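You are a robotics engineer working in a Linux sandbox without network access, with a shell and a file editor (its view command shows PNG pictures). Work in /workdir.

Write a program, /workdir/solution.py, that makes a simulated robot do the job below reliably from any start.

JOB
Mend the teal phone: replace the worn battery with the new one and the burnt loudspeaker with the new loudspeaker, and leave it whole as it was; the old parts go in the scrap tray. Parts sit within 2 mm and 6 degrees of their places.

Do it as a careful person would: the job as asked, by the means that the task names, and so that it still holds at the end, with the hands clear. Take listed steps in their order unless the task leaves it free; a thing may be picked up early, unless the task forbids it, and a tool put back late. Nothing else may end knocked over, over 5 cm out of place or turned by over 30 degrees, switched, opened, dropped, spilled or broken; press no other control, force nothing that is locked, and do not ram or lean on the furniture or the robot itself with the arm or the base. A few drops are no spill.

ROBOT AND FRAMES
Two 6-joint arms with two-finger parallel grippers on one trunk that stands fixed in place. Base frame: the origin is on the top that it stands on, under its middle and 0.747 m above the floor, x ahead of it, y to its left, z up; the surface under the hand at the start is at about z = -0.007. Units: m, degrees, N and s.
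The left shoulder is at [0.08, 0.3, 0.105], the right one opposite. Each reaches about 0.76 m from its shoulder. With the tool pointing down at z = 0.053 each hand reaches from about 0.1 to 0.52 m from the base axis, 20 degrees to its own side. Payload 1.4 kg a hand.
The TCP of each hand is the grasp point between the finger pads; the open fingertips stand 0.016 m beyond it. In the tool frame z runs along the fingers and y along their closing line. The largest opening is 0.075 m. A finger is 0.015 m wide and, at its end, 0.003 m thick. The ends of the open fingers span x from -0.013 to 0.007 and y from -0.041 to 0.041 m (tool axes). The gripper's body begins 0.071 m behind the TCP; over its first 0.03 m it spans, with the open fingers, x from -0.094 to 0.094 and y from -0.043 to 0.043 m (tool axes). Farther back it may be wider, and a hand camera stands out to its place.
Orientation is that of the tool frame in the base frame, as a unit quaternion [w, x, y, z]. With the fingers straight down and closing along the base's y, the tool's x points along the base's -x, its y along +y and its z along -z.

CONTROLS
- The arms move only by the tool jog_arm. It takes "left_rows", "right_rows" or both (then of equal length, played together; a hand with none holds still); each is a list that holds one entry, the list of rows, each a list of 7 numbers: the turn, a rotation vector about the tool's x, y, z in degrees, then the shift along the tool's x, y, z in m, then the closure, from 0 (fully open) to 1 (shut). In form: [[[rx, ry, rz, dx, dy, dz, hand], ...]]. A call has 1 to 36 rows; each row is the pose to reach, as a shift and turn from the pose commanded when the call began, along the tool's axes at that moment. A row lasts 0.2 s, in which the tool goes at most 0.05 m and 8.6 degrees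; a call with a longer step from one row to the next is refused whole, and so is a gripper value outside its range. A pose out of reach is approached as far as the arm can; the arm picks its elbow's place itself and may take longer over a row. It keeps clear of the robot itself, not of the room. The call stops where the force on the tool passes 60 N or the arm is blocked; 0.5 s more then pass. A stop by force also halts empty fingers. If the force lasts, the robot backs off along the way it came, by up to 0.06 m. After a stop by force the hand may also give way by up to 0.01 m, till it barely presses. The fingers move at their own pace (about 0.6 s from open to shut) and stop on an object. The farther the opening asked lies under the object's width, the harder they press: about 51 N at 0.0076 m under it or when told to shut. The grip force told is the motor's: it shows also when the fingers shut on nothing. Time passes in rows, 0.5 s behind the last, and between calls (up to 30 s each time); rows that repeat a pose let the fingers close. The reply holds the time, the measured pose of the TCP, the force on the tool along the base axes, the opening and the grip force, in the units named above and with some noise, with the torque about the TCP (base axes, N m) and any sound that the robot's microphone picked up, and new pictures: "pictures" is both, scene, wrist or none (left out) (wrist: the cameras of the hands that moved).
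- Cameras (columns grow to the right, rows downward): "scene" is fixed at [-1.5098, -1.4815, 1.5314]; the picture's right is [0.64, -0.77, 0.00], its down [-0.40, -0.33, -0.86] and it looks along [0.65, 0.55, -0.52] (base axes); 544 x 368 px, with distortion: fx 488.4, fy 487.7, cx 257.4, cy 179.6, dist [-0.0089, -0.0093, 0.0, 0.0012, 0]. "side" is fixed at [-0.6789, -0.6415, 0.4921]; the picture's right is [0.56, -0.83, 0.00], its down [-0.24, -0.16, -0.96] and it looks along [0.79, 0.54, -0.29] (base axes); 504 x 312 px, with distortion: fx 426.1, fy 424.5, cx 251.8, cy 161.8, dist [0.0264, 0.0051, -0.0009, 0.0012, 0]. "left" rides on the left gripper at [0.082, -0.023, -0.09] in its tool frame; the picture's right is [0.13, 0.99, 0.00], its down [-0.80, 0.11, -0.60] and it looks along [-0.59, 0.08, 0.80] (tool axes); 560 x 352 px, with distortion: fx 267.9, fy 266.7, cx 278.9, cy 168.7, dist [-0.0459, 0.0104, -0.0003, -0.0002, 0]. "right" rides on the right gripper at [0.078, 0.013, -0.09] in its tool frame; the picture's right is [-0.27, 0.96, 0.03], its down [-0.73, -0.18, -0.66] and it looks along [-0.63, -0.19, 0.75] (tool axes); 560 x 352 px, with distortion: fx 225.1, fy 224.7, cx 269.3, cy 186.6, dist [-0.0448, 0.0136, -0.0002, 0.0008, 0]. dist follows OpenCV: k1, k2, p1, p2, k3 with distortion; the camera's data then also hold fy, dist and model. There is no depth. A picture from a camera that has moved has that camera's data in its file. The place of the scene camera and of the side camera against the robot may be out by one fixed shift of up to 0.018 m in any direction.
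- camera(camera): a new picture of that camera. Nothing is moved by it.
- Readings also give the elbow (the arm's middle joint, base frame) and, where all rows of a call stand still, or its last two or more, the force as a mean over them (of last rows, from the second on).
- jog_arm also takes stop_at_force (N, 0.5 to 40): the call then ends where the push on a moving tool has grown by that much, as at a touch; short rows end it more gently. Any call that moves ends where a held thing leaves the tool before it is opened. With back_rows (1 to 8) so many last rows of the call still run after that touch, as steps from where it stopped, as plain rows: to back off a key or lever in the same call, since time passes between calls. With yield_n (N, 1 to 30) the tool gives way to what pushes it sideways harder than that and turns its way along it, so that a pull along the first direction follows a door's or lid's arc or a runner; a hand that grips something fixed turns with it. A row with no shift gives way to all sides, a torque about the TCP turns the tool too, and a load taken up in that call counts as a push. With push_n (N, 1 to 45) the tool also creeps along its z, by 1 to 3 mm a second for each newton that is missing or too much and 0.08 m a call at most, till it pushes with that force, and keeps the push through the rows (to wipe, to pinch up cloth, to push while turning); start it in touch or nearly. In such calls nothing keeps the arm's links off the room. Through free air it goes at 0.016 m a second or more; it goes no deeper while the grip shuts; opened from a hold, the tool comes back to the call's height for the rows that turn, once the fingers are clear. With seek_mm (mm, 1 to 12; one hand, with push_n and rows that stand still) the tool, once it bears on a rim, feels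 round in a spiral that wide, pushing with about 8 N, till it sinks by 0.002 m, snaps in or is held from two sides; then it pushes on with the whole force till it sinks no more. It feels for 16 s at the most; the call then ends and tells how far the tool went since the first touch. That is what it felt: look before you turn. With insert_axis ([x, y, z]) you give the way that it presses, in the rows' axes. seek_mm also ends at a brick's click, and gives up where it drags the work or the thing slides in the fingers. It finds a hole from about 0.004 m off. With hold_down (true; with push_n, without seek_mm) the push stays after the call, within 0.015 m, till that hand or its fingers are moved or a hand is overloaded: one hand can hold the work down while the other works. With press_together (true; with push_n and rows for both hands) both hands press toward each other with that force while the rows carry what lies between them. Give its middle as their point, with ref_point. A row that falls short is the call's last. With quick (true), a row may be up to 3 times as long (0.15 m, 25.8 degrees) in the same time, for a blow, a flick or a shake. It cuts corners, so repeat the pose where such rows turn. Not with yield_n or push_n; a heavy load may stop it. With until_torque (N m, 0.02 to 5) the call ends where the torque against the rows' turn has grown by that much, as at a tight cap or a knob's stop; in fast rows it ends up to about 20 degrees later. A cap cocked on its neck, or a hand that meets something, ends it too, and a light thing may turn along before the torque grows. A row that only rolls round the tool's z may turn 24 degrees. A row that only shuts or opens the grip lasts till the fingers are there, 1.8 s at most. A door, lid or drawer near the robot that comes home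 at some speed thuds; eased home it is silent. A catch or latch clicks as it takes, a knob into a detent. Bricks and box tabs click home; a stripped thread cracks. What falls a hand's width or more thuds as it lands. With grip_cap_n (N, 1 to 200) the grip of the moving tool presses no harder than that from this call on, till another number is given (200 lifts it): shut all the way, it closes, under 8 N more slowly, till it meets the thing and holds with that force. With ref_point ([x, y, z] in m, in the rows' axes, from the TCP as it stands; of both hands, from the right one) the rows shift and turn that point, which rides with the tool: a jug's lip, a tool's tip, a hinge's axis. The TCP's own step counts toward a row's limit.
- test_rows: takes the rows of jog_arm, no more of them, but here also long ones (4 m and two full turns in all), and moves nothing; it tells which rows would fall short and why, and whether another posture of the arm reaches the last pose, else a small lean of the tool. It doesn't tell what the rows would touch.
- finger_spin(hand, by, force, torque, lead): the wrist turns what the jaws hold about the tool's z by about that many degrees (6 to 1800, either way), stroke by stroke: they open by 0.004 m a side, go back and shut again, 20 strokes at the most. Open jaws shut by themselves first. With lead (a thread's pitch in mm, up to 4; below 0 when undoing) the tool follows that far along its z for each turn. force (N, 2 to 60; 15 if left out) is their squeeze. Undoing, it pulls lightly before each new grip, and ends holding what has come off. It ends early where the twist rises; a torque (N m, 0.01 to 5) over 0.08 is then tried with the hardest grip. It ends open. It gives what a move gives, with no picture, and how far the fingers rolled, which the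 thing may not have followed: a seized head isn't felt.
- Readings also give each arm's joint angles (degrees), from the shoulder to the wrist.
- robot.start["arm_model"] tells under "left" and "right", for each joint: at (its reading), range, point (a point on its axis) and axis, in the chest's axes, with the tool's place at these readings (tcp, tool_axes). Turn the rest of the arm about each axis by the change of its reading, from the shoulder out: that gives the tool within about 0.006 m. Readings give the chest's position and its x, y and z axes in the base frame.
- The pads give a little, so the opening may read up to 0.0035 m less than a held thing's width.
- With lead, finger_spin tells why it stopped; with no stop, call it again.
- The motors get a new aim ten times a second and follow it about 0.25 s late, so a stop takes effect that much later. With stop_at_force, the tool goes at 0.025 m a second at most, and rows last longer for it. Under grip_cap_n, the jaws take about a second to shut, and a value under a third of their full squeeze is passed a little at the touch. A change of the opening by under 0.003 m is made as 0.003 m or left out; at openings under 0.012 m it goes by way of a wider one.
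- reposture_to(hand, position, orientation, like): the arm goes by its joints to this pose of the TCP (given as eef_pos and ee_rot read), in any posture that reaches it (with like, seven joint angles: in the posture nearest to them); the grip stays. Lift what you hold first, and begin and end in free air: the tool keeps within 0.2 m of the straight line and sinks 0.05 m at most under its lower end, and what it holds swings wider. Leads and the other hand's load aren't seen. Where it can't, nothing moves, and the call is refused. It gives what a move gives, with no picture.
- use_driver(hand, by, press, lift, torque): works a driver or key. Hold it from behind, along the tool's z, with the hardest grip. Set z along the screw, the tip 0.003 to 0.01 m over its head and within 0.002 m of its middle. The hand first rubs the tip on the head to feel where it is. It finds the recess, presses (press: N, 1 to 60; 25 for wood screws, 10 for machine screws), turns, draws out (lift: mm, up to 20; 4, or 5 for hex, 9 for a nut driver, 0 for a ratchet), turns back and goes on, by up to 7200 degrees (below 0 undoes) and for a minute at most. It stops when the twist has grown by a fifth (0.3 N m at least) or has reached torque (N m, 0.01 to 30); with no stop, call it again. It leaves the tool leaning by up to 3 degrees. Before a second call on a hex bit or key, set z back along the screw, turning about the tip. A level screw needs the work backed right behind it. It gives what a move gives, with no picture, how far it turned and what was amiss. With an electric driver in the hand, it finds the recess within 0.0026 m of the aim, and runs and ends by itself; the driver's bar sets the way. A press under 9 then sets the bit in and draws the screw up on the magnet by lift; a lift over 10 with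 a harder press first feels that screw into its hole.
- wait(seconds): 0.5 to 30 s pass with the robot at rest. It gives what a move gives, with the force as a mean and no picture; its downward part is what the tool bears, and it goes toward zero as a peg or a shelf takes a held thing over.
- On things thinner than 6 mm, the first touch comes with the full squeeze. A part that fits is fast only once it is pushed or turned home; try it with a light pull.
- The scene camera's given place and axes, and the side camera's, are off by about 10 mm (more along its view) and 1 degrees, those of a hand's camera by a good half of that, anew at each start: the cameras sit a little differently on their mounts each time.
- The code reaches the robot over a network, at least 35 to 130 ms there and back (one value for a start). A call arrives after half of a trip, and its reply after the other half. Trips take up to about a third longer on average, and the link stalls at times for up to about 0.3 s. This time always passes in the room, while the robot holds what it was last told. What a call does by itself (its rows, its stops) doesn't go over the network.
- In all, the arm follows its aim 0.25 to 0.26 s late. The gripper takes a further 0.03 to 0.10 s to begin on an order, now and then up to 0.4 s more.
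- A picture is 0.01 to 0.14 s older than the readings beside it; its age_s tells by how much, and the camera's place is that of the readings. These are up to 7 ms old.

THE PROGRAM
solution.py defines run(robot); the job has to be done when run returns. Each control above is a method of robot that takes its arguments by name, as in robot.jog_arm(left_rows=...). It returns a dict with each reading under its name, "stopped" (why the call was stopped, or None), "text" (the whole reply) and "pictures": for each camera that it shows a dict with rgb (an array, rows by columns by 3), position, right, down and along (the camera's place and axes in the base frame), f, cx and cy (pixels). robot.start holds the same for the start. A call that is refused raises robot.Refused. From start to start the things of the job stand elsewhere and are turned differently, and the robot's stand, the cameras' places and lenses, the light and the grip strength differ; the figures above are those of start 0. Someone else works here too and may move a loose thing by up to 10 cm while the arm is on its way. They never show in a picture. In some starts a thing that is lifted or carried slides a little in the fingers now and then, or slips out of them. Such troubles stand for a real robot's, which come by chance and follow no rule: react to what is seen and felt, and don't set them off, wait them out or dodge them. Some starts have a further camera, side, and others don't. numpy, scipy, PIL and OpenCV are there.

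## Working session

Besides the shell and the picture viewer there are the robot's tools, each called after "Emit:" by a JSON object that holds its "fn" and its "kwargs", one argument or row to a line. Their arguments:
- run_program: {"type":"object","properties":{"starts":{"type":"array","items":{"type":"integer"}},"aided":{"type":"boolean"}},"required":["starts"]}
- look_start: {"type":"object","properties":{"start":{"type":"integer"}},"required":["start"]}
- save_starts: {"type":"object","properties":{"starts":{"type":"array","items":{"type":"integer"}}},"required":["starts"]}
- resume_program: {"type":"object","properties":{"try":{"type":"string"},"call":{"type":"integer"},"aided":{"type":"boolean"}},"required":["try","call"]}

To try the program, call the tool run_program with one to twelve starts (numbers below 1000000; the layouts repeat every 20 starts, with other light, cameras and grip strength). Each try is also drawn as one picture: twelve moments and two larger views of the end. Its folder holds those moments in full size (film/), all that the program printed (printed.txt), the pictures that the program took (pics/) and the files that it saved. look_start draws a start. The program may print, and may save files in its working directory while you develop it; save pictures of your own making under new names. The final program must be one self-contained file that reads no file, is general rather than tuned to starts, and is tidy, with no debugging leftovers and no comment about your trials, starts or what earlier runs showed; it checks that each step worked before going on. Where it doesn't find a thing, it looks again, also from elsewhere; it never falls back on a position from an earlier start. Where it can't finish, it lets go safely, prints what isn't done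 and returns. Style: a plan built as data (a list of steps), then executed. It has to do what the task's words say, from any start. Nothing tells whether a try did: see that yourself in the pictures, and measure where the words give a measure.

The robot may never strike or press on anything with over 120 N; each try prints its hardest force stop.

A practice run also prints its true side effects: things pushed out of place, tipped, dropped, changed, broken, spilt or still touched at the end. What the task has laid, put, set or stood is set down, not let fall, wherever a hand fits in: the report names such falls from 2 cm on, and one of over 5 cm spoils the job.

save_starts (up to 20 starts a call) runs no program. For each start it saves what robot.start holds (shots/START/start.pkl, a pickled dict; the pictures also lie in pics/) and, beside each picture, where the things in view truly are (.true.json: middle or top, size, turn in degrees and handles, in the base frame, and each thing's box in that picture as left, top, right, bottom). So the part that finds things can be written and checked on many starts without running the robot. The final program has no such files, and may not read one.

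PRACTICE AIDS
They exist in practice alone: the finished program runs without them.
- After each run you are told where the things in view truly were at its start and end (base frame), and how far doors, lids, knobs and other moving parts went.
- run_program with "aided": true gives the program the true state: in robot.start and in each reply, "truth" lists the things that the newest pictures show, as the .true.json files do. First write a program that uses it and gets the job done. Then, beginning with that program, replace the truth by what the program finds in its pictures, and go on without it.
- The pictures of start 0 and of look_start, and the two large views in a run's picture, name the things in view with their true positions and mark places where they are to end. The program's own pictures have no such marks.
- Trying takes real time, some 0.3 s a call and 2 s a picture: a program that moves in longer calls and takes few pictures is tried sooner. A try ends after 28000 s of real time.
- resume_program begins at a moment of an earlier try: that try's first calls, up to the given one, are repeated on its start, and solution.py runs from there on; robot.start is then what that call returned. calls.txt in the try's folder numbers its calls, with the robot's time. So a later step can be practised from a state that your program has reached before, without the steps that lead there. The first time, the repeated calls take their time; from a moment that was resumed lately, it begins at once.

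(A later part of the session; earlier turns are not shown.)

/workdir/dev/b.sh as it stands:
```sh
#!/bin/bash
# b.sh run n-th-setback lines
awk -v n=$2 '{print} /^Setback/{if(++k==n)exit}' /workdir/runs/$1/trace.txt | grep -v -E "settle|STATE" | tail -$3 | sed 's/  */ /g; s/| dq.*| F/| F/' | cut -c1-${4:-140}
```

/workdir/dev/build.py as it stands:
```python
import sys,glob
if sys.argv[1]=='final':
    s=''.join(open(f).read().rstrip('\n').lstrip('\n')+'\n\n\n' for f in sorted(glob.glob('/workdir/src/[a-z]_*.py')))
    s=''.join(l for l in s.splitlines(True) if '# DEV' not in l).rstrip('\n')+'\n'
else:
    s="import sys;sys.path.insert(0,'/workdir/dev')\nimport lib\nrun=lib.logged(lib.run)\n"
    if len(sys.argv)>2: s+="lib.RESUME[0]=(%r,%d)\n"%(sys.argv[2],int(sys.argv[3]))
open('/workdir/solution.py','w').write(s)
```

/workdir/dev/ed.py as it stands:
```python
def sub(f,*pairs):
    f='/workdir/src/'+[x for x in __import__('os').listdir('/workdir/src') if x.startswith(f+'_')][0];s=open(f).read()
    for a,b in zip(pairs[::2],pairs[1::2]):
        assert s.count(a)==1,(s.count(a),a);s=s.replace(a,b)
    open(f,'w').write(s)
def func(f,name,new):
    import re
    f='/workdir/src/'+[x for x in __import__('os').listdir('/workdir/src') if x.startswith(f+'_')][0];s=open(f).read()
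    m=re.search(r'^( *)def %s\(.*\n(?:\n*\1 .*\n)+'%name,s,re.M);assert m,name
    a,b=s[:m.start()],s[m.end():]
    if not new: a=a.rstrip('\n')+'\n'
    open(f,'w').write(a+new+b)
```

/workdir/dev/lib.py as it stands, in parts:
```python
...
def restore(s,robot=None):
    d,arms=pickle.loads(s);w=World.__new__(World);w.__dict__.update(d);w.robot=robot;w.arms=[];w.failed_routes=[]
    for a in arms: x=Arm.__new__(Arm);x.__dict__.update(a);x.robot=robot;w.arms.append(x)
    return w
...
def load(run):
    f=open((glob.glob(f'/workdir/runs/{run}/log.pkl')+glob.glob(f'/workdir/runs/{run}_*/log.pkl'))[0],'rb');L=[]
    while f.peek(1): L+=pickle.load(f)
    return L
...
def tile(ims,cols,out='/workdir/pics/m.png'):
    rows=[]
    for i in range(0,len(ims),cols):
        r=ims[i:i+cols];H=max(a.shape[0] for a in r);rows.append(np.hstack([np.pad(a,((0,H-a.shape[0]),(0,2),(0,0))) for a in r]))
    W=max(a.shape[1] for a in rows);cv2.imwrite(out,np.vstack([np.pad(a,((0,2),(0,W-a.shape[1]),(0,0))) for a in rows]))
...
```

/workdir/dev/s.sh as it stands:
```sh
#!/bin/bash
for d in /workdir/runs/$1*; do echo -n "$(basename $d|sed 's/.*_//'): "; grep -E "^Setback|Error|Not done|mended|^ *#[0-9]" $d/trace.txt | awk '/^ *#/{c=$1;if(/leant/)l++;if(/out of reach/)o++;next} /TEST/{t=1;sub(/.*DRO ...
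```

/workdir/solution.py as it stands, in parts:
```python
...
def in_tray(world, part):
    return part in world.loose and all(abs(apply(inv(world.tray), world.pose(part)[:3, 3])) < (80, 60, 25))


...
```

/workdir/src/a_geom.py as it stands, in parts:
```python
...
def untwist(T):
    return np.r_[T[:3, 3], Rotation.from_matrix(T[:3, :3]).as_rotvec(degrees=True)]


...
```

View /workdir/pics/m.png

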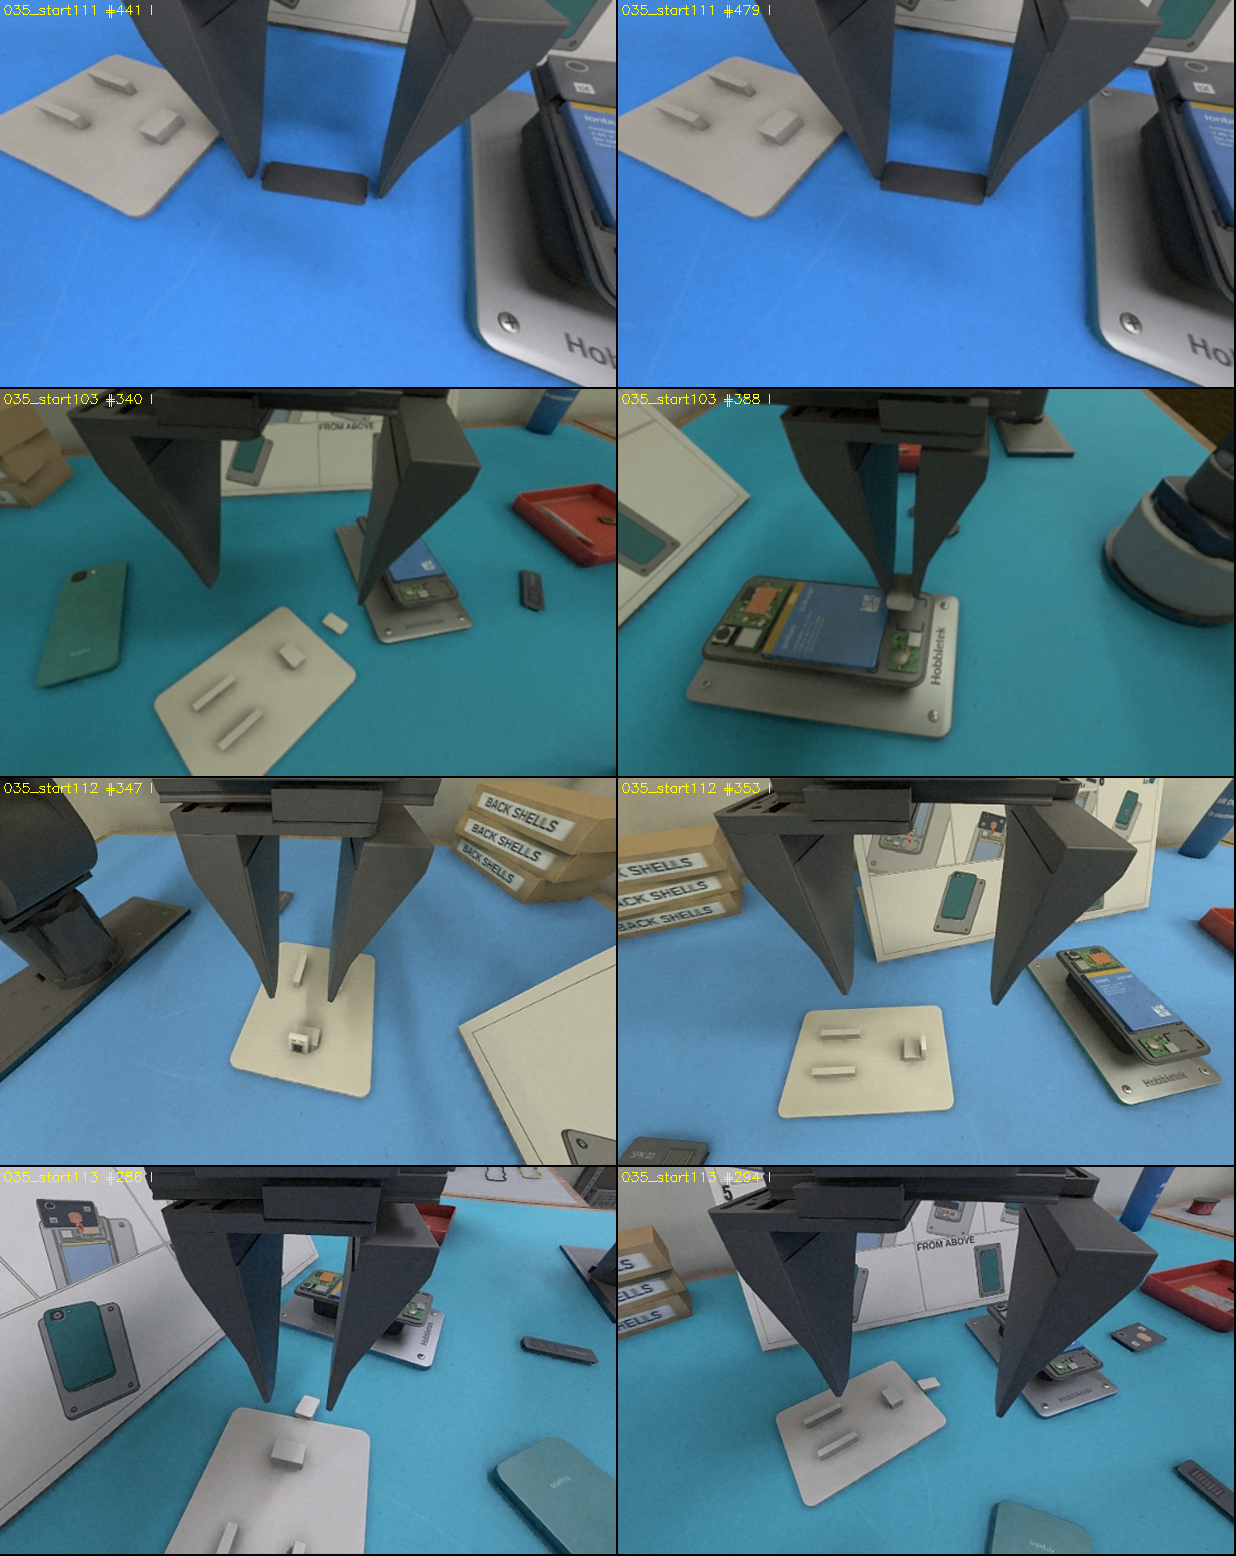

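```bash
cd /workdir/dev; python3 - <<'E'
from ed import *
sub('i','< (80, 60, 25))','< (72, 52, 20))')
E
python3 build.py dev; cat ../solution.py
```

```text
import sys;sys.path.insert(0,'/workdir/dev')
import lib
run=lib.logged(lib.run)
```

Emit:
{"fn": "run_program", "kwargs": {
  "starts": [122,123,124,125,126,127,128,129,130,131,132,133]
}}

```text
start 122: the program ran to its end; ended at 652 s after 417 calls; force stops 0; side effects: none; picture: runs/037_start122/film.png
truly, at the start (base frame, m): phone frame middle [0.337, 0.072, 0.025], turned -77.0 degrees; battery middle [0.295, 0.229, 0.007], turned -76.0 degrees; loudspeaker middle [0.298, 0.168, 0.007], turned -78.0 degrees; back shell middle [0.337, 0.072, 0.029], turned -77.0 degrees; scrap top [0.414, -0.232, -0.005], turned -60.0 degrees; leaflet middle [0.515, 0.185, 0.131], turned -78.0 degrees; scrap tray middle [0.414, -0.232, 0.003], turned -60.0 degrees; parts rest middle [0.296, 0.204, -0.002], turned -77.0 degrees; air duster can middle [0.725, -0.353, 0.088], turned -66.0 degrees; shell carton middle [0.47, 0.598, 0.073], turned -104.0 degrees; shell carton middle [0.474, 0.601, 0.04], turned -99.0 degrees; shell carton middle [0.478, 0.605, 0.008], turned -106.0 degrees
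truly, at the end (base frame, m): phone frame middle [0.337, 0.072, 0.025], turned -77.0 degrees; battery middle [0.33, 0.071, 0.028], turned -77.0 degrees; back shell middle [0.337, 0.072, 0.029], turned -77.0 degrees; worn battery middle [0.399, -0.212, -0.002], turned -91.0 degrees; burnt loudspeaker middle [0.436, -0.265, -0.002], turned 150.0 degrees; scrap top [0.414, -0.232, -0.005], turned -60.0 degrees; parts rest middle [0.296, 0.204, -0.002], turned -77.0 degrees; scrap tray middle [0.414, -0.232, 0.003], turned -60.0 degrees; shell carton middle [0.474, 0.601, 0.04], turned -99.0 degrees; leaflet middle [0.515, 0.185, 0.131], turned -78.0 degrees

start 123: the program ran to its end; ended at 686 s after 438 calls; force stops 0; side effects: none; picture: runs/037_start123/film.png
truly, at the start (base frame, m): phone frame middle [0.269, 0.062, 0.025], turned -98.0 degrees; battery middle [0.188, 0.252, 0.007], turned -91.0 degrees; loudspeaker middle [0.209, 0.196, 0.007], turned -67.0 degrees; back shell middle [0.269, 0.062, 0.028], turned -98.0 degrees; scrap top [0.258, -0.229, -0.004], turned -95.0 degrees; scrap tray middle [0.258, -0.229, 0.005], turned -95.0 degrees; air duster can middle [0.536, -0.464, 0.077], turned -148.0 degrees; parts rest middle [0.194, 0.229, -0.002], turned -65.0 degrees; leaflet middle [0.527, 0.066, 0.118], turned -103.0 degrees; shell carton middle [0.598, 0.526, 0.083], turned -109.0 degrees; shell carton middle [0.603, 0.53, 0.047], turned -104.0 degrees; shell carton middle [0.607, 0.533, 0.01], turned -111.0 degrees; wire spool middle [0.469, -0.713, 0.008], turned 82.0 degrees
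truly, at the end (base frame, m): phone frame middle [0.269, 0.062, 0.025], turned -98.0 degrees; battery middle [0.262, 0.063, 0.028], turned -98.0 degrees; back shell middle [0.269, 0.062, 0.028], turned -98.0 degrees; worn battery middle [0.264, -0.205, -0.002], turned -90.0 degrees; burnt loudspeaker middle [0.256, -0.267, -0.002], turned -120.0 degrees; scrap top [0.258, -0.229, -0.004], turned -95.0 degrees; parts rest middle [0.194, 0.229, -0.002], turned -65.0 degrees; scrap tray middle [0.258, -0.229, 0.005], turned -95.0 degrees; air duster can middle [0.536, -0.464, 0.077], turned -148.0 degrees; wire spool middle [0.469, -0.713, 0.008], turned 82.0 degrees; shell carton middle [0.598, 0.526, 0.083], turned -109.0 degrees

start 124: the program ran to its end; ended at 814 s after 499 calls; force stops 0; side effects: none; picture: runs/037_start124/film.png
truly, at the start (base frame, m): 
truly, at the end (base frame, m): phone frame middle [0.294, 0.107, 0.029], turned -82.0 degrees; battery middle [0.288, 0.106, 0.032], turned -82.0 degrees; back shell middle [0.294, 0.107, 0.032], turned -82.0 degrees; worn battery middle [0.364, -0.158, 0.003], turned -62.0 degrees; burnt loudspeaker middle [0.373, -0.22, 0.003], turned -151.0 degrees; scrap top [0.363, -0.181, 0.001], turned -82.0 degrees; parts rest middle [0.223, 0.271, 0.003], turned -71.0 degrees; scrap tray middle [0.363, -0.181, 0.01], turned -82.0 degrees; shell carton middle [0.459, 0.623, 0.08], turned -50.0 degrees; shell carton middle [0.458, 0.628, 0.047], turned -45.0 degrees; shell carton middle [0.457, 0.634, 0.014], turned -52.0 degrees; leaflet middle [0.523, 0.235, 0.138], turned -71.0 degrees; air duster can middle [0.609, -0.354, 0.08], turned -115.0 degrees

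start 125: the program ran to its end; ended at 757 s after 468 calls; force stops 0; side effects: none; picture: runs/037_start125/film.png
truly, at the start (base frame, m): phone frame middle [0.345, 0.073, 0.025], turned -91.0 degrees; battery middle [0.342, 0.241, 0.005], turned -137.0 degrees; loudspeaker middle [0.303, 0.191, 0.005], turned -124.0 degrees; back shell middle [0.345, 0.073, 0.028], turned -91.0 degrees; scrap top [0.36, -0.248, -0.005], turned -94.0 degrees; scrap tray middle [0.36, -0.248, 0.003], turned -94.0 degrees; parts rest middle [0.325, 0.22, -0.003], turned -124.0 degrees; air duster can middle [0.613, -0.421, 0.078], turned -75.0 degrees; leaflet middle [0.598, 0.115, 0.116], turned -88.0 degrees; shell carton middle [0.605, 0.575, 0.082], turned -133.0 degrees; shell carton middle [0.611, 0.576, 0.045], turned -128.0 degrees; shell carton middle [0.616, 0.578, 0.009], turned -135.0 degrees
truly, at the end (base frame, m): phone frame middle [0.345, 0.073, 0.025], turned -91.0 degrees; battery middle [0.338, 0.073, 0.028], turned -91.0 degrees; loudspeaker middle [0.291, 0.061, 0.028], turned -91.0 degrees; back shell middle [0.345, 0.073, 0.028], turned -91.0 degrees; worn battery middle [0.365, -0.223, -0.003], turned -61.0 degrees; burnt loudspeaker middle [0.361, -0.285, -0.003], turned -180.0 degrees; scrap top [0.36, -0.248, -0.005], turned -94.0 degrees; scrap tray middle [0.36, -0.248, 0.003], turned -94.0 degrees; parts rest middle [0.325, 0.22, -0.003], turned -124.0 degrees; air duster can middle [0.613, -0.421, 0.078], turned -75.0 degrees

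start 126: the program ran to its end; ended at 744 s after 447 calls; force stops 0; side effects: none; picture: runs/037_start126/film.png
truly, at the start (base frame, m): phone frame middle [0.266, -0.076, 0.028], turned -98.0 degrees; battery middle [0.343, 0.081, 0.009], turned 80.0 degrees; loudspeaker middle [0.329, 0.016, 0.009], turned 70.0 degrees; back shell middle [0.266, -0.076, 0.031], turned -98.0 degrees; scrap top [0.231, -0.387, -0.001], turned -87.0 degrees; shell carton middle [0.587, 0.381, 0.083], turned -119.0 degrees; shell carton middle [0.592, 0.384, 0.048], turned -114.0 degrees; scrap tray middle [0.231, -0.387, 0.007], turned -87.0 degrees; shell carton middle [0.597, 0.387, 0.013], turned -121.0 degrees; parts rest middle [0.34, 0.053, 0.001], turned -103.0 degrees; leaflet middle [0.516, 0.006, 0.134], turned -98.0 degrees; air duster can middle [0.511, -0.671, 0.087], turned -138.0 degrees
truly, at the end (base frame, m): phone frame middle [0.266, -0.076, 0.028], turned -98.0 degrees; battery middle [0.26, -0.075, 0.031], turned -98.0 degrees; large board cover middle [0.308, -0.081, 0.031], turned -98.0 degrees; narrow bottom cover middle [0.215, -0.069, 0.031], turned -98.0 degrees; back shell middle [0.266, -0.076, 0.031], turned -97.0 degrees; worn battery middle [0.234, -0.41, 0.001], turned -89.0 degrees; burnt loudspeaker middle [0.228, -0.348, 0.001], turned -149.0 degrees; scrap top [0.231, -0.387, -0.001], turned -87.0 degrees; scrap tray middle [0.231, -0.387, 0.007], turned -87.0 degrees; parts rest middle [0.34, 0.052, 0.001], turned -103.0 degrees; shell carton middle [0.587, 0.381, 0.083], turned -119.0 degrees; shell carton middle [0.592, 0.384, 0.048], turned -114.0 degrees; shell carton middle [0.597, 0.387, 0.013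], turned -121.0 degrees; air duster can middle [0.511, -0.671, 0.087], turned -138.0 degrees

start 127: the program ran to its end; ended at 791 s after 500 calls; force stops 0; side effects: none; picture: runs/037_start127/film.png
truly, at the start (base frame, m): phone frame middle [0.354, 0.109, 0.032], turned -81.0 degrees; battery middle [0.269, 0.351, 0.014], turned 121.0 degrees; loudspeaker middle [0.279, 0.289, 0.014], turned 79.0 degrees; back shell middle [0.354, 0.109, 0.035], turned -81.0 degrees; scrap top [0.411, -0.192, 0.004], turned -85.0 degrees; scrap tray middle [0.411, -0.192, 0.012], turned -85.0 degrees; parts rest middle [0.271, 0.322, 0.006], turned -75.0 degrees; leaflet middle [0.62, 0.208, 0.142], turned -83.0 degrees; shell carton middle [0.523, 0.623, 0.09], turned -93.0 degrees; air duster can middle [0.755, -0.331, 0.084], turned -87.0 degrees; shell carton middle [0.526, 0.628, 0.054], turned -88.0 degrees; shell carton middle [0.529, 0.633, 0.018], turned -95.0 degrees
truly, at the end (base frame, m): phone frame middle [0.354, 0.109, 0.032], turned -81.0 degrees; battery middle [0.347, 0.108, 0.034], turned -81.0 degrees; back shell middle [0.354, 0.109, 0.035], turned -81.0 degrees; worn battery middle [0.413, -0.17, 0.006], turned -63.0 degrees; burnt loudspeaker middle [0.415, -0.232, 0.006], turned -153.0 degrees; scrap top [0.411, -0.192, 0.004], turned -85.0 degrees; parts rest middle [0.271, 0.322, 0.006], turned -75.0 degrees; scrap tray middle [0.411, -0.192, 0.012], turned -85.0 degrees; shell carton middle [0.523, 0.623, 0.09], turned -93.0 degrees; shell carton middle [0.526, 0.628, 0.054], turned -88.0 degrees; shell carton middle [0.529, 0.633, 0.018], turned -95.0 degrees

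start 128: the program ran to its end; ended at 664 s after 443 calls; force stops 0; side effects: none; picture: runs/037_start128/film.png
truly, at the start (base frame, m): phone frame middle [0.264, 0.128, 0.026], turned -79.0 degrees; battery middle [0.206, 0.385, 0.007], turned -49.0 degrees; loudspeaker middle [0.259, 0.343, 0.007], turned -50.0 degrees; back shell middle [0.264, 0.128, 0.03], turned -79.0 degrees; scrap top [0.342, -0.162, -0.004], turned -79.0 degrees; scrap tray middle [0.342, -0.162, 0.005], turned -79.0 degrees; parts rest middle [0.23, 0.369, -0.002], turned -45.0 degrees; air duster can middle [0.641, -0.308, 0.085], turned -104.0 degrees; leaflet middle [0.511, 0.059, 0.126], turned -87.0 degrees; shell carton middle [0.442, 0.653, 0.08], turned -45.0 degrees; shell carton middle [0.441, 0.659, 0.045], turned -40.0 degrees; shell carton middle [0.439, 0.665, 0.01], turned -47.0 degrees
truly, at the end (base frame, m): phone frame middle [0.264, 0.128, 0.026], turned -79.0 degrees; battery middle [0.257, 0.126, 0.029], turned -79.0 degrees; back shell middle [0.264, 0.128, 0.03], turned -79.0 degrees; worn battery middle [0.34, -0.136, -0.002], turned -61.0 degrees; burnt loudspeaker middle [0.36, -0.198, -0.002], turned -150.0 degrees; scrap top [0.342, -0.162, -0.004], turned -79.0 degrees; parts rest middle [0.23, 0.369, -0.002], turned -45.0 degrees; scrap tray middle [0.342, -0.162, 0.005], turned -79.0 degrees; shell carton middle [0.442, 0.653, 0.08], turned -45.0 degrees; shell carton middle [0.441, 0.659, 0.045], turned -40.0 degrees; shell carton middle [0.439, 0.665, 0.01], turned -47.0 degrees; air duster can middle [0.641, -0.308, 0.085], turned -104.0 degrees

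start 129: the program ran to its end; ended at 1475 s after 746 calls; force stops 0; side effects: none; picture: runs/037_start129/film.png
truly, at the start (base frame, m): phone frame middle [0.267, -0.133, 0.024], turned -104.0 degrees; battery middle [0.277, 0.048, 0.005], turned -140.0 degrees; loudspeaker middle [0.227, 0.014, 0.005], turned -143.0 degrees; back shell middle [0.267, -0.133, 0.027], turned -104.0 degrees; scrap top [0.204, -0.437, -0.006], turned -111.0 degrees; scrap tray middle [0.204, -0.437, 0.003], turned -111.0 degrees; shell carton middle [0.627, 0.238, 0.073], turned -155.0 degrees; shell carton middle [0.633, 0.238, 0.04], turned -150.0 degrees; shell carton middle [0.638, 0.237, 0.007], turned -157.0 degrees; leaflet middle [0.503, -0.095, 0.113], turned -112.0 degrees; parts rest middle [0.257, 0.035, -0.003], turned -138.0 degrees
truly, at the end (base frame, m): phone frame middle [0.267, -0.133, 0.024], turned -104.0 degrees; camera module middle [0.322, -0.13, 0.026], turned -104.0 degrees; battery middle [0.26, -0.132, 0.026], turned -105.0 degrees; loudspeaker middle [0.247, 0.008, 0.001], turned -144.0 degrees; large board cover middle [0.171, 0.145, -0.007], turned -2.0 degrees; narrow bottom cover middle [0.363, 0.139, -0.007], turned -136.0 degrees; back shell middle [0.228, -0.266, -0.005], turned -137.0 degrees; worn battery middle [0.189, -0.462, -0.003], turned -123.0 degrees; burnt loudspeaker middle [0.21, -0.403, -0.003], turned -153.0 degrees; scrap top [0.204, -0.437, -0.006], turned -111.0 degrees; scrap tray middle [0.204, -0.437, 0.003], turned -111.0 degrees; parts rest middle [0.279, 0.021, -0.003], turned -136.0 degrees; air duster can middle [0.425, -0.76, 0.079], turned -66.0 degrees

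start 130: the program ran to its end; ended at 763 s after 450 calls; force stops 0; side effects: none; picture: runs/037_start130/film.png
truly, at the start (base frame, m): phone frame middle [0.288, -0.025, 0.025], turned -88.0 degrees; battery middle [0.227, 0.139, 0.006], turned 145.0 degrees; loudspeaker middle [0.265, 0.089, 0.006], turned -50.0 degrees; back shell middle [0.288, -0.025, 0.028], turned -88.0 degrees; scrap top [0.336, -0.323, -0.005], turned -74.0 degrees; scrap tray middle [0.336, -0.323, 0.003], turned -74.0 degrees; shell carton middle [0.541, 0.481, 0.082], turned -61.0 degrees; shell carton middle [0.541, 0.486, 0.045], turned -56.0 degrees; parts rest middle [0.243, 0.116, -0.003], turned -54.0 degrees; shell carton middle [0.541, 0.492, 0.009], turned -63.0 degrees; leaflet middle [0.523, -0.031, 0.127], turned -95.0 degrees; air duster can middle [0.593, -0.508, 0.081], turned -38.0 degrees
truly, at the end (base frame, m): phone frame middle [0.288, -0.025, 0.025], turned -88.0 degrees; battery middle [0.281, -0.025, 0.028], turned -89.0 degrees; loudspeaker middle [0.235, -0.039, 0.028], turned -89.0 degrees; large board cover middle [0.331, -0.024, 0.028], turned -89.0 degrees; narrow bottom cover middle [0.234, -0.026, 0.028], turned -88.0 degrees; back shell middle [0.288, -0.025, 0.028], turned -88.0 degrees; worn battery middle [0.351, -0.343, -0.003], turned -88.0 degrees; burnt loudspeaker middle [0.329, -0.284, -0.003], turned -177.0 degrees; scrap top [0.336, -0.323, -0.005], turned -74.0 degrees; scrap tray middle [0.336, -0.323, 0.003], turned -74.0 degrees; parts rest middle [0.243, 0.116, -0.003], turned -54.0 degrees; shell carton middle [0.541, 0.481, 0.082], turned -61.0 degrees; shell carton middle [0.541, 0.486, 0.045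], turned -56.0 degrees; shell carton middle [0.541, 0.492, 0.009], turned -63.0 degrees; air duster can middle [0.593, -0.508, 0.081], turned -38.0 degrees

start 131: the program ran to its end; ended at 578 s after 388 calls; force stops 0; side effects: none; picture: runs/037_start131/film.png
truly, at the start (base frame, m): phone frame middle [0.316, 0.067, 0.024], turned -99.0 degrees; battery middle [0.338, 0.347, 0.005], turned -129.0 degrees; loudspeaker middle [0.323, 0.287, 0.005], turned 77.0 degrees; back shell middle [0.316, 0.067, 0.027], turned -99.0 degrees; scrap top [0.295, -0.242, -0.005], turned -92.0 degrees; parts rest middle [0.329, 0.322, -0.003], turned -104.0 degrees; scrap tray middle [0.295, -0.242, 0.004], turned -92.0 degrees; leaflet middle [0.546, 0.137, 0.125], turned -98.0 degrees; air duster can middle [0.549, -0.435, 0.075], turned -118.0 degrees; shell carton middle [0.629, 0.463, 0.081], turned -96.0 degrees; shell carton middle [0.632, 0.467, 0.045], turned -91.0 degrees; shell carton middle [0.636, 0.472, 0.009], turned -98.0 degrees; wire spool middle [0.506, -0.71, 0.006], turned -99.0 degrees
truly, at the end (base frame, m): phone frame middle [0.316, 0.067, 0.024], turned -99.0 degrees; battery middle [0.31, 0.068, 0.026], turned -99.0 degrees; back shell middle [0.316, 0.067, 0.027], turned -99.0 degrees; worn battery middle [0.304, -0.214, -0.003], turned -90.0 degrees; burnt loudspeaker middle [0.305, -0.279, -0.003], turned 151.0 degrees; scrap top [0.295, -0.242, -0.005], turned -92.0 degrees; scrap tray middle [0.295, -0.242, 0.004], turned -92.0 degrees; parts rest middle [0.329, 0.322, -0.003], turned -104.0 degrees; air duster can middle [0.549, -0.435, 0.075], turned -118.0 degrees

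start 132: the program ran to its end; ended at 850 s after 528 calls; force stops 0; side effects: none; picture: runs/037_start132/film.png
truly, at the start (base frame, m): phone frame middle [0.334, 0.112, 0.027], turned -75.0 degrees; battery middle [0.274, 0.35, 0.009], turned -88.0 degrees; loudspeaker middle [0.279, 0.293, 0.009], turned 105.0 degrees; back shell middle [0.334, 0.112, 0.03], turned -75.0 degrees; scrap top [0.444, -0.164, -0.001], turned -90.0 degrees; leaflet middle [0.547, 0.186, 0.125], turned -69.0 degrees; scrap tray middle [0.444, -0.164, 0.008], turned -90.0 degrees; parts rest middle [0.278, 0.328, 0.001], turned -83.0 degrees; air duster can middle [0.766, -0.266, 0.087], turned -128.0 degrees; shell carton middle [0.481, 0.656, 0.078], turned -61.0 degrees
truly, at the end (base frame, m): phone frame middle [0.334, 0.112, 0.027], turned -75.0 degrees; battery middle [0.328, 0.111, 0.03], turned -75.0 degrees; loudspeaker middle [0.288, 0.088, 0.03], turned -75.0 degrees; back shell middle [0.334, 0.112, 0.03], turned -75.0 degrees; worn battery middle [0.447, -0.189, 0.001], turned -90.0 degrees; burnt loudspeaker middle [0.45, -0.123, 0.001], turned -150.0 degrees; scrap top [0.444, -0.164, -0.001], turned -90.0 degrees; parts rest middle [0.278, 0.328, 0.001], turned -83.0 degrees; shell carton middle [0.481, 0.656, 0.078], turned -61.0 degrees; scrap tray middle [0.444, -0.164, 0.008], turned -90.0 degrees; shell carton middle [0.481, 0.662, 0.045], turned -56.0 degrees; shell carton middle [0.481, 0.668, 0.012], turned -63.0 degrees; leaflet middle [0.547, 0.186, 0.125], turned -69.0 degrees

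start 133: the program ran to its end; ended at 672 s after 421 calls; force stops 0; side effects: none; picture: runs/037_start133/film.png
truly, at the start (base frame, m): phone frame middle [0.343, -0.093, 0.028], turned -94.0 degrees; battery middle [0.333, 0.131, 0.011], turned -74.0 degrees; loudspeaker middle [0.338, 0.073, 0.011], turned 106.0 degrees; back shell middle [0.343, -0.093, 0.031], turned -94.0 degrees; scrap top [0.324, -0.414, 0.0], turned -95.0 degrees; scrap tray middle [0.324, -0.414, 0.009], turned -95.0 degrees; parts rest middle [0.337, 0.108, 0.002], turned -79.0 degrees; shell carton middle [0.631, 0.373, 0.083], turned -75.0 degrees; shell carton middle [0.633, 0.379, 0.048], turned -70.0 degrees; shell carton middle [0.634, 0.385, 0.014], turned -77.0 degrees; leaflet middle [0.547, -0.023, 0.126], turned -95.0 degrees; air duster can middle [0.586, -0.589, 0.082], turned -44.0 degrees
truly, at the end (base frame, m): phone frame middle [0.343, -0.093, 0.028], turned -94.0 degrees; camera module middle [0.396, -0.082, 0.03], turned -94.0 degrees; battery middle [0.337, -0.093, 0.031], turned -94.0 degrees; loudspeaker middle [0.292, -0.101, 0.031], turned -94.0 degrees; large board cover middle [0.384, -0.097, 0.031], turned -94.0 degrees; back shell middle [0.343, -0.093, 0.031], turned -94.0 degrees; worn battery middle [0.325, -0.387, 0.002], turned -90.0 degrees; burnt loudspeaker middle [0.321, -0.451, 0.002], turned -179.0 degrees; scrap top [0.324, -0.414, 0.0], turned -95.0 degrees; scrap tray middle [0.324, -0.414, 0.009], turned -95.0 degrees; parts rest middle [0.337, 0.108, 0.002], turned -79.0 degrees; shell carton middle [0.631, 0.373, 0.083], turned -75.0 degrees; shell carton middle [0.633, 0.379, 0.048], turned -70.0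 degrees; shell carton middle [0.634, 0.385, 0.014], turned -77.0 degrees
```

```bash
cd /workdir/dev; ./s.sh 037
```

```text
start122: #417 The phone is mended.; 
start123: #438 The phone is mended.; 
start124: #499 The phone is mended.; 
start125: #468 The phone is mended.; 
start126: #447 The phone is mended.; 
start127: #500 The phone is mended.; 
start128: #443 The phone is mended.; 
start129: #44 left arm was stopped on its way; +#568 fingers missed the new speaker; #603 new speaker isn't where it was; +++++#746 Not done: install new speaker;  LEANT 44
start130: #450 The phone is mended.; 
start131: #388 The phone is mended.; 
start132: #528 The phone is mended.; 
start133: #421 The phone is mended.; 
```

```bash
cd /workdir/dev; grep -E "^STEP|Setback" ../runs/037_start129/trace.txt | head -40; ./b.sh 037_start129 1 6 400; grep -n leant ../runs/037_start129/trace.txt | awk '{print $2}' | tr '\n' ' '
```

```text
STEP survey [] call 0 cpu 0
STEP find_phone [] call 12 cpu 1
STEP mark_open_ground [] call 16 cpu 5
STEP calibrate [] call 16 cpu 5
Setback: the left arm was stopped on its way
STEP calibrate [] call 44 cpu 7
STEP mark_far_edge [] call 77 cpu 8
STEP find_tray [] call 77 cpu 8
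STEP find ['new battery'] call 79 cpu 8
STEP find ['new speaker'] call 82 cpu 11
STEP set_aside ['shell'] call 84 cpu 15
STEP set_aside ['upper cover'] call 131 cpu 20
STEP set_aside ['lower cover'] call 156 cpu 26
STEP scrap ['worn battery'] call 189 cpu 31
Setback: the left arm was stopped on its way
STEP scrap ['worn battery'] call 190 cpu 31
STEP scrap ['burnt speaker'] call 247 cpu 33
STEP install ['new battery'] call 275 cpu 35
STEP install ['new speaker'] call 441 cpu 40
Setback: the fingers missed the new speaker
STEP install ['new speaker'] call 568 cpu 43
Setback: the new speaker isn't where it was
STEP install ['new speaker'] call 603 cpu 88
Setback: the new speaker isn't where it was
STEP install ['new speaker'] call 636 cpu 132
Setback: the new speaker isn't where it was
STEP install ['new speaker'] call 662 cpu 159
Setback: the new speaker isn't where it was
STEP install ['new speaker'] call 677 cpu 172
Setback: the new speaker isn't where it was
STEP install ['new speaker'] call 710 cpu 215
Setback: the new speaker isn't where it was
STEP withdraw [] call 741 cpu 258
 #40 play l n10 t66 p 212.4 212.2 129.9 | F 0.4 1.3 -2.0 | gap 75.0 {'hardest press of base, trunk or arm so far': '31 N'}
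 #41 picture left
 #42 play l n10 t68 p 238.4 321.1 135.4 | F -0.9 -0.6 -0.6 | gap 75.0 {'hardest press of base, trunk or arm so far': '31 N'}
 #43 picture left
 #44 play l n10 t70 p 200.9 408.5 134.7 | F -0.7 -0.2 -0.5 | gap 75.0 {'stopped': 'stopped in row 8 (left hand): the arm was blocked (forearm on something outside); the commanded pose is now the measured one', 'the left forearm leant on something, up to 34 N': '', 'hardest press of base, trunk or arm so far': '31 N', 'stops so far': 1, 'stopped in row 8 (left hand)': 'the arm was blocked (forearm 
Setback: the left arm was stopped on its way
#17 #18 #20 #22 #24 #26 #28 #30 #32 #44 #76 #78 #80 #81 #85 #190 #575 #582 #599 #600 #602 #604 #615 #632 #633 #635 #637 #638 #648 #657 #674 #688 #705 #706 #708 #709 #721 #722 #724 #725 #737 #738 #740 #742 
```

View /workdir/runs/037_start129/film.png

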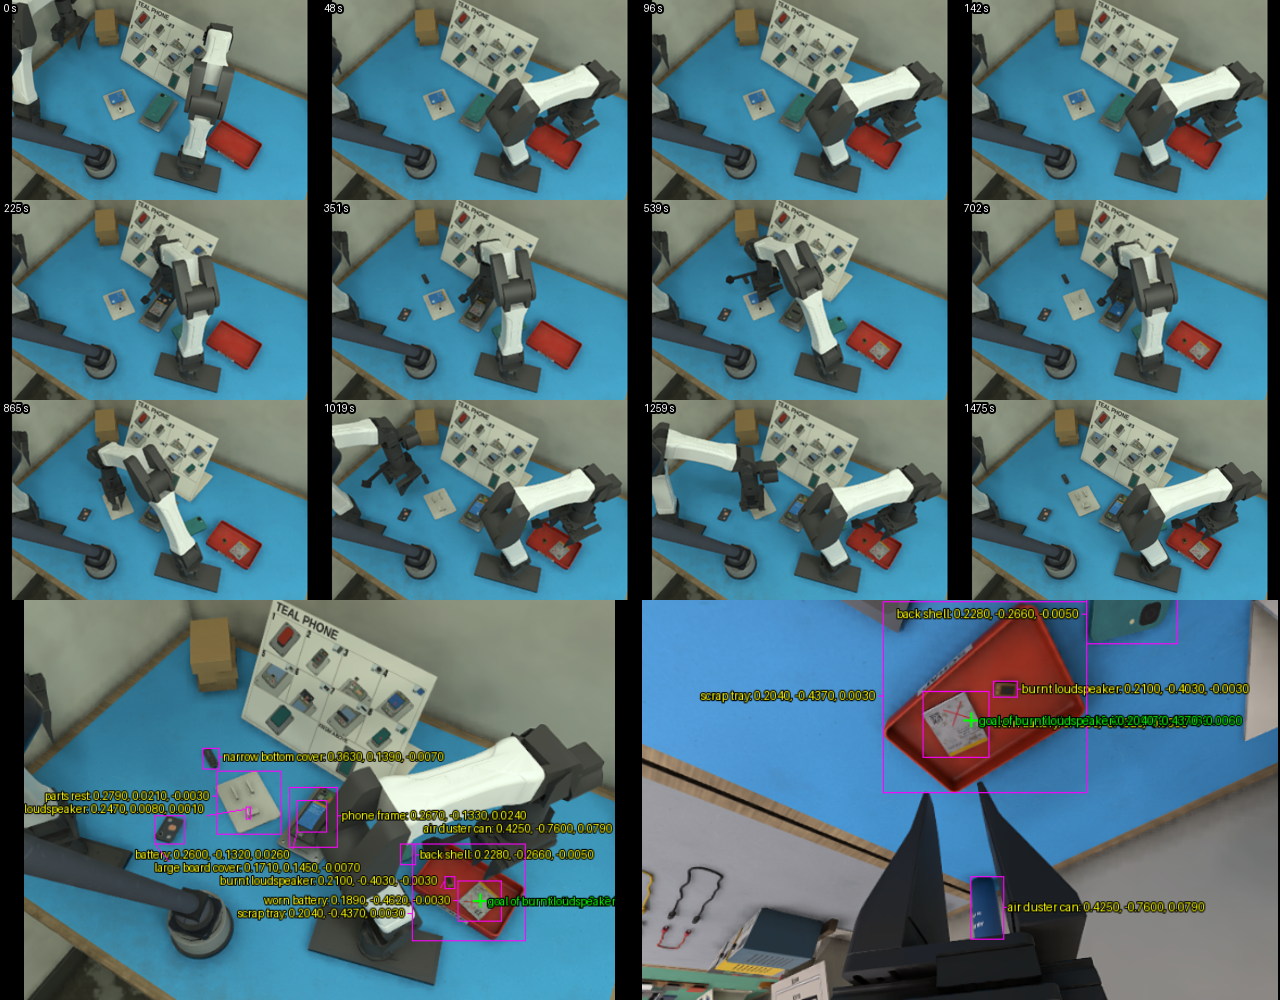

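```bash
cd /workdir/dev; cat > q1.py <<'E'
from lib import *
run=sys.argv[1]
L=load(run)
e=[e for e in L if e['kind']=='step' and e['step'][0]=='calibrate'][0];w=restore(e['world'])
print(untwist(w.open_ground[0]),w.open_ground[1:],[a.parking for a in w.arms])
def m(w):
    im=np.uint8(w.bench.votes/(w.bench.votes.sum(2,keepdims=True)+1e-6)@np.array([[255,150,0],[70,70,70],[255,255,255],[0,0,255]]))
    return cv2.resize(np.ascontiguousarray(im.transpose(1,0,2)[::-1,::-1]),None,fx=1.8,fy=1.8,interpolation=cv2.INTER_NEAREST)
e2=[e for e in L if e['kind']=='step' and e['step'][0]=='find_tray'][0]
P=[e for e in L if e['kind']=='picture' and e['arm']=='left' and e['call']<e2['call']+1]
tile([m(w),m(restore(e2['world']))]+[p['o']['pictures']['left']['rgb'][::-1,::-1,::-1] for p in (P[2],P[-1])],2)
E
python3 q1.py 037_start129; awk '/#44[1-9] /{p=1} /#480 /{exit} p' ../runs/037_start129/trace.txt | sed "s/  */ /g; s/{'hardest.*//" | cut -c1-120 | head -70
```

```text
[ 278.18 -136.99    0.      0.      0.    -16.48] ((-inf, -380, 0), (50, np.float64(525.1721753559847), 0)) [np.int64(45), np.int64(45)]
 #441 picture right
 fit phone 0.06 -0.11 -0.24 -0.08 -0.14 0.04 -0.19 score 0.71 share 0.79
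 fit new battery -0.08 -0.23 0.20 -0.70 -1.20 -0.31 0.10 score 0.83 share 0.95
 LEFT new battery snap -0.15 -0.10 -0.01 -0.20 -0.05 -0.79
STATE {'new speaker': '228.6 17.8 5.8 -0.2 -0.1 -51.4', 'upper cover': '167.2 150.2 5.1 2.0 -0.8 90.0', 'phone': '275.0 
STEP install ['new speaker'] call 441 cpu 40
 #442 play r n11 t728 p 235.4 3.0 39.1 | dq -0.7 1.7 0.6 -1.2 0.8 0.9 | F -0.2 -0.3 -0.2 | gap 27.8 
 #443 picture right
 fit new speaker 1.22 3.94 5.23 -0.27 0.41 -0.11 -0.75 score 0.75 share 1.00
 #444 play r n6 t730 p 234.2 -2.1 11.8 | dq -0.4 1.6 0.4 0.6 1.0 0.4 | F -0.1 1.2 1.5 | gap 3.7 
 #445 picture right
 fit new speaker -0.51 0.03 0.38 -0.77 -0.21 -0.04 -0.34 score 0.62 share 0.52
 settle -1.34 9.02 2.39 2.26 -0.05 0.68 | 0.41 -0.53 -0.06 -1.34 -1.16 -0.33
 #446 play r n6 t732 p 233.4 2.1 11.8 | dq -0.8 1.4 0.5 -0.0 0.8 -0.0 | F 0.2 0.4 -0.1 | gap 3.7 
 settle -0.67 4.33 2.33 0.86 -0.57 -0.09 | 0.41 -0.48 -0.02 -0.54 -0.01 0.50
 #447 play r n6 t734 p 233.3 2.4 11.9 | dq -0.8 1.5 0.5 -0.2 0.7 0.1 | F -0.2 0.5 -0.2 | gap 3.7 
 settle -0.64 3.94 2.33 0.78 -0.54 0.14 | 0.41 -0.44 -0.06 -0.45 0.01 0.27
 #448 play r n6 t735 p 233.9 3.4 11.7 | dq -0.8 1.5 0.5 -0.3 0.7 0.1 | F 0.1 0.4 -0.1 | gap 3.7 
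 settle -1.33 2.78 2.49 0.53 -0.36 0.22 | 0.41 -0.43 -0.06 -0.16 0.01 0.20
 #449 play r n6 t737 p 234.1 4.4 11.7 | dq -0.8 1.5 0.5 -0.6 0.7 0.3 | F 0.1 0.8 0.4 | gap 3.7 
 settle -1.80 1.70 2.53 0.30 -0.20 0.47 | 0.41 -0.38 -0.08 0.10 0.01 -0.05
 #450 play r n6 t739 p 234.2 4.2 11.7 | dq -0.8 1.6 0.5 -0.6 0.7 0.2 | F 0.2 2.1 0.1 | gap 3.7 
 settle -1.82 1.90 2.55 0.31 -0.22 0.27 | 0.41 -0.38 -0.09 0.09 0.02 0.14
 #451 play r n6 t741 p 234.5 4.2 13.5 | dq -0.8 1.3 0.5 -0.5 0.8 0.2 | F -0.7 1.3 0.0 | gap 3.7 
 settle -2.01 1.84 0.64 0.14 -0.06 0.32 | 0.41 -0.06 -0.08 -0.01 -0.04 0.09
 #452 play r n6 t742 p 235.4 5.8 14.0 | dq -0.8 1.2 0.5 -0.8 0.7 0.2 | F 0.1 0.6 0.3 | gap 3.7 
 settle -2.99 0.00 0.16 -0.33 0.20 0.38 | 0.41 0.06 -0.05 0.37 0.01 0.04
 #453 play r n6 t744 p 234.6 4.4 13.9 | dq -0.8 1.3 0.5 -0.6 0.8 0.2 | F -0.7 -0.7 0.3 | gap 3.7 
 #454 picture right
 fit new speaker 0.29 0.89 0.18 -0.33 -0.18 -0.05 -0.84 score 0.13 share 0.44
 fit new speaker -4.21 3.71 -0.26 -0.55 -0.57 0.64 -0.85 score 0.58 share 0.58
 ALIGN -2.10 7.11 -0.03 -0.45 -0.01 1.03
 settle -1.80 7.06 0.00 -0.45 0.00 1.04 | 0.98 1.61 -2.51 1.28 0.24 -0.05
 #455 play r n6 t746 p 236.3 9.8 13.5 | dq -1.1 1.3 0.5 -0.6 0.7 0.2 | F 0.5 -0.6 0.4 | gap 3.7 
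 settle -5.12 2.66 0.44 -0.02 -0.08 0.98 | 0.97 -0.09 0.02 0.04 0.08 -0.01
 #456 play r n6 t748 p 235.6 9.9 14.0 | dq -0.9 1.2 0.5 -0.6 0.7 0.3 | F -0.5 -0.6 -0.4 | gap 3.7 
 settle -4.41 2.63 -0.06 0.01 -0.08 0.86 | 0.86 -0.01 0.01 -0.05 0.07 0.00
 #457 play r n6 t750 p 235.4 10.3 13.9 | dq -0.9 1.2 0.5 -0.7 0.7 0.3 | F 0.5 -0.1 0.4 | gap 3.7 
 settle -4.22 2.16 0.10 -0.05 -0.04 0.81 | 0.79 -0.02 0.00 0.04 0.06 -0.02
 #458 play r n6 t752 p 235.6 10.1 13.9 | dq -0.9 1.2 0.5 -0.6 0.7 0.3 | F 0.0 -0.9 1.1 | gap 3.7 
 settle -4.20 2.28 0.09 -0.03 -0.04 0.81 | 0.79 -0.01 -0.00 0.02 0.05 -0.01
 #459 play r n6 t753 p 235.6 10.1 13.9 | dq -0.9 1.2 0.5 -0.6 0.7 0.3 | F -0.4 -0.6 0.8 | gap 3.7 
 settle -4.20 2.27 0.09 -0.03 -0.04 0.80 | 0.79 -0.01 -0.00 0.02 0.05 -0.00
 #460 play r n6 t755 p 235.6 10.1 13.9 | dq -0.9 1.2 0.5 -0.6 0.7 0.3 | F -0.3 -0.4 0.1 | gap 3.7 
 settle -4.20 2.27 0.09 -0.03 -0.04 0.80 | 0.79 -0.01 -0.00 0.02 0.05 -0.00
 #461 play r n6 t757 p 235.6 10.1 13.9 | dq -0.9 1.2 0.5 -0.6 0.7 0.3 | F -0.6 0.2 0.7 | gap 3.7 
 settle -4.20 2.27 0.09 -0.03 -0.04 0.80 | 0.79 -0.01 -0.00 0.02 0.05 -0.00
 #462 play r n6 t759 p 235.5 10.2 13.9 | dq -0.9 1.2 0.5 -0.6 0.7 0.3 | F -0.9 0.9 0.3 | gap 3.7 
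 #463 picture right
 fit new speaker 1.43 0.68 0.10 -0.04 0.35 -0.23 -0.49 score 0.65 share 0.55
 ALIGN -3.14 1.55 0.14 0.11 0.12 0.59
 settle -3.02 1.57 0.15 0.12 0.12 0.58 | 0.48 -0.06 0.07 -0.04 -0.16 -0.11
 #464 play r n6 t761 p 234.6 10.0 13.3 | dq -0.7 1.2 0.7 -0.8 0.4 -0.0 | F -0.4 0.5 0.4 | gap 3.7 
 settle -1.54 1.36 0.78 -0.17 -0.34 0.20 | 0.48 0.00 -0.23 0.18 0.36 0.30
 #465 play r n6 t763 p 235.6 9.6 13.7 | dq -0.7 1.3 0.5 -0.6 0.7 0.0 | F 0.1 1.7 1.4 | gap 3.7 
 settle -2.62 1.86 0.28 -0.01 0.06 0.37 | 0.48 0.10 -0.21 0.15 -0.05 0.11
 #466 play r n6 t764 p 235.6 9.9 13.9 | dq -0.7 1.3 0.5 -0.7 0.7 0.2 | F 0.1 0.0 0.6 | gap 3.7 
 settle -2.65 1.57 0.18 -0.04 0.11 0.60 | 0.48 0.11 -0.19 0.17 -0.07 -0.13
 #467 play r n6 t766 p 234.7 10.4 14.1 | dq -0.6 1.2 0.6 -0.7 0.5 0.2 | F 0.4 0.4 -0.1 | gap 3.7 
 settle -1.71 1.07 -0.12 -0.24 -0.18 0.55 | 0.48 0.16 -0.22 0.17 0.28 -0.06
 #468 play r n6 t768 p 234.6 10.2 14.0 | dq -0.5 1.3 0.5 -0.5 0.6 0.2 | F -0.1 -1.5 -0.7 | gap 3.7 
 settle -1.60 1.39 -0.00 -0.12 -0.26 0.44 | 0.48 0.06 -0.13 0.03 0.28 0.05
 #469 play r n6 t770 p 234.8 10.3 13.9 | dq -0.5 1.2 0.6 -0.7 0.6 0.2 | F -0.5 -0.2 -0.1 | gap 3.7 
 settle -1.88 1.28 0.08 -0.20 -0.18 0.34 | 0.48 0.11 -0.20 0.16 0.25 0.16
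 #470 play r n6 t772 p 234.7 10.2 14.0 | dq -0.5 1.3 0.5 -0.6 0.6 0.1 | F -1.0 -0.4 -0.3 | gap 3.7 
 settle -1.73 1.34 -0.01 -0.15 -0.25 0.33 | 0.48 0.06 -0.12 0.05 0.28 0.16
 #471 play r n6 t773 p 234.7 10.2 14.0 | dq -0.5 1.3 0.5 -0.6 0.6 0.2 | F -1.2 0.0 -0.4 | gap 3.7 
 #472 picture right
 fit new speaker 0.06 0.10 0.11 0.35 -0.05 0.13 0.27 score 0.61 share 0.46
 fit new speaker 0.02 0.12 0.09 0.47 0.08 0.53 0.20 score 0.63 share 0.47
```

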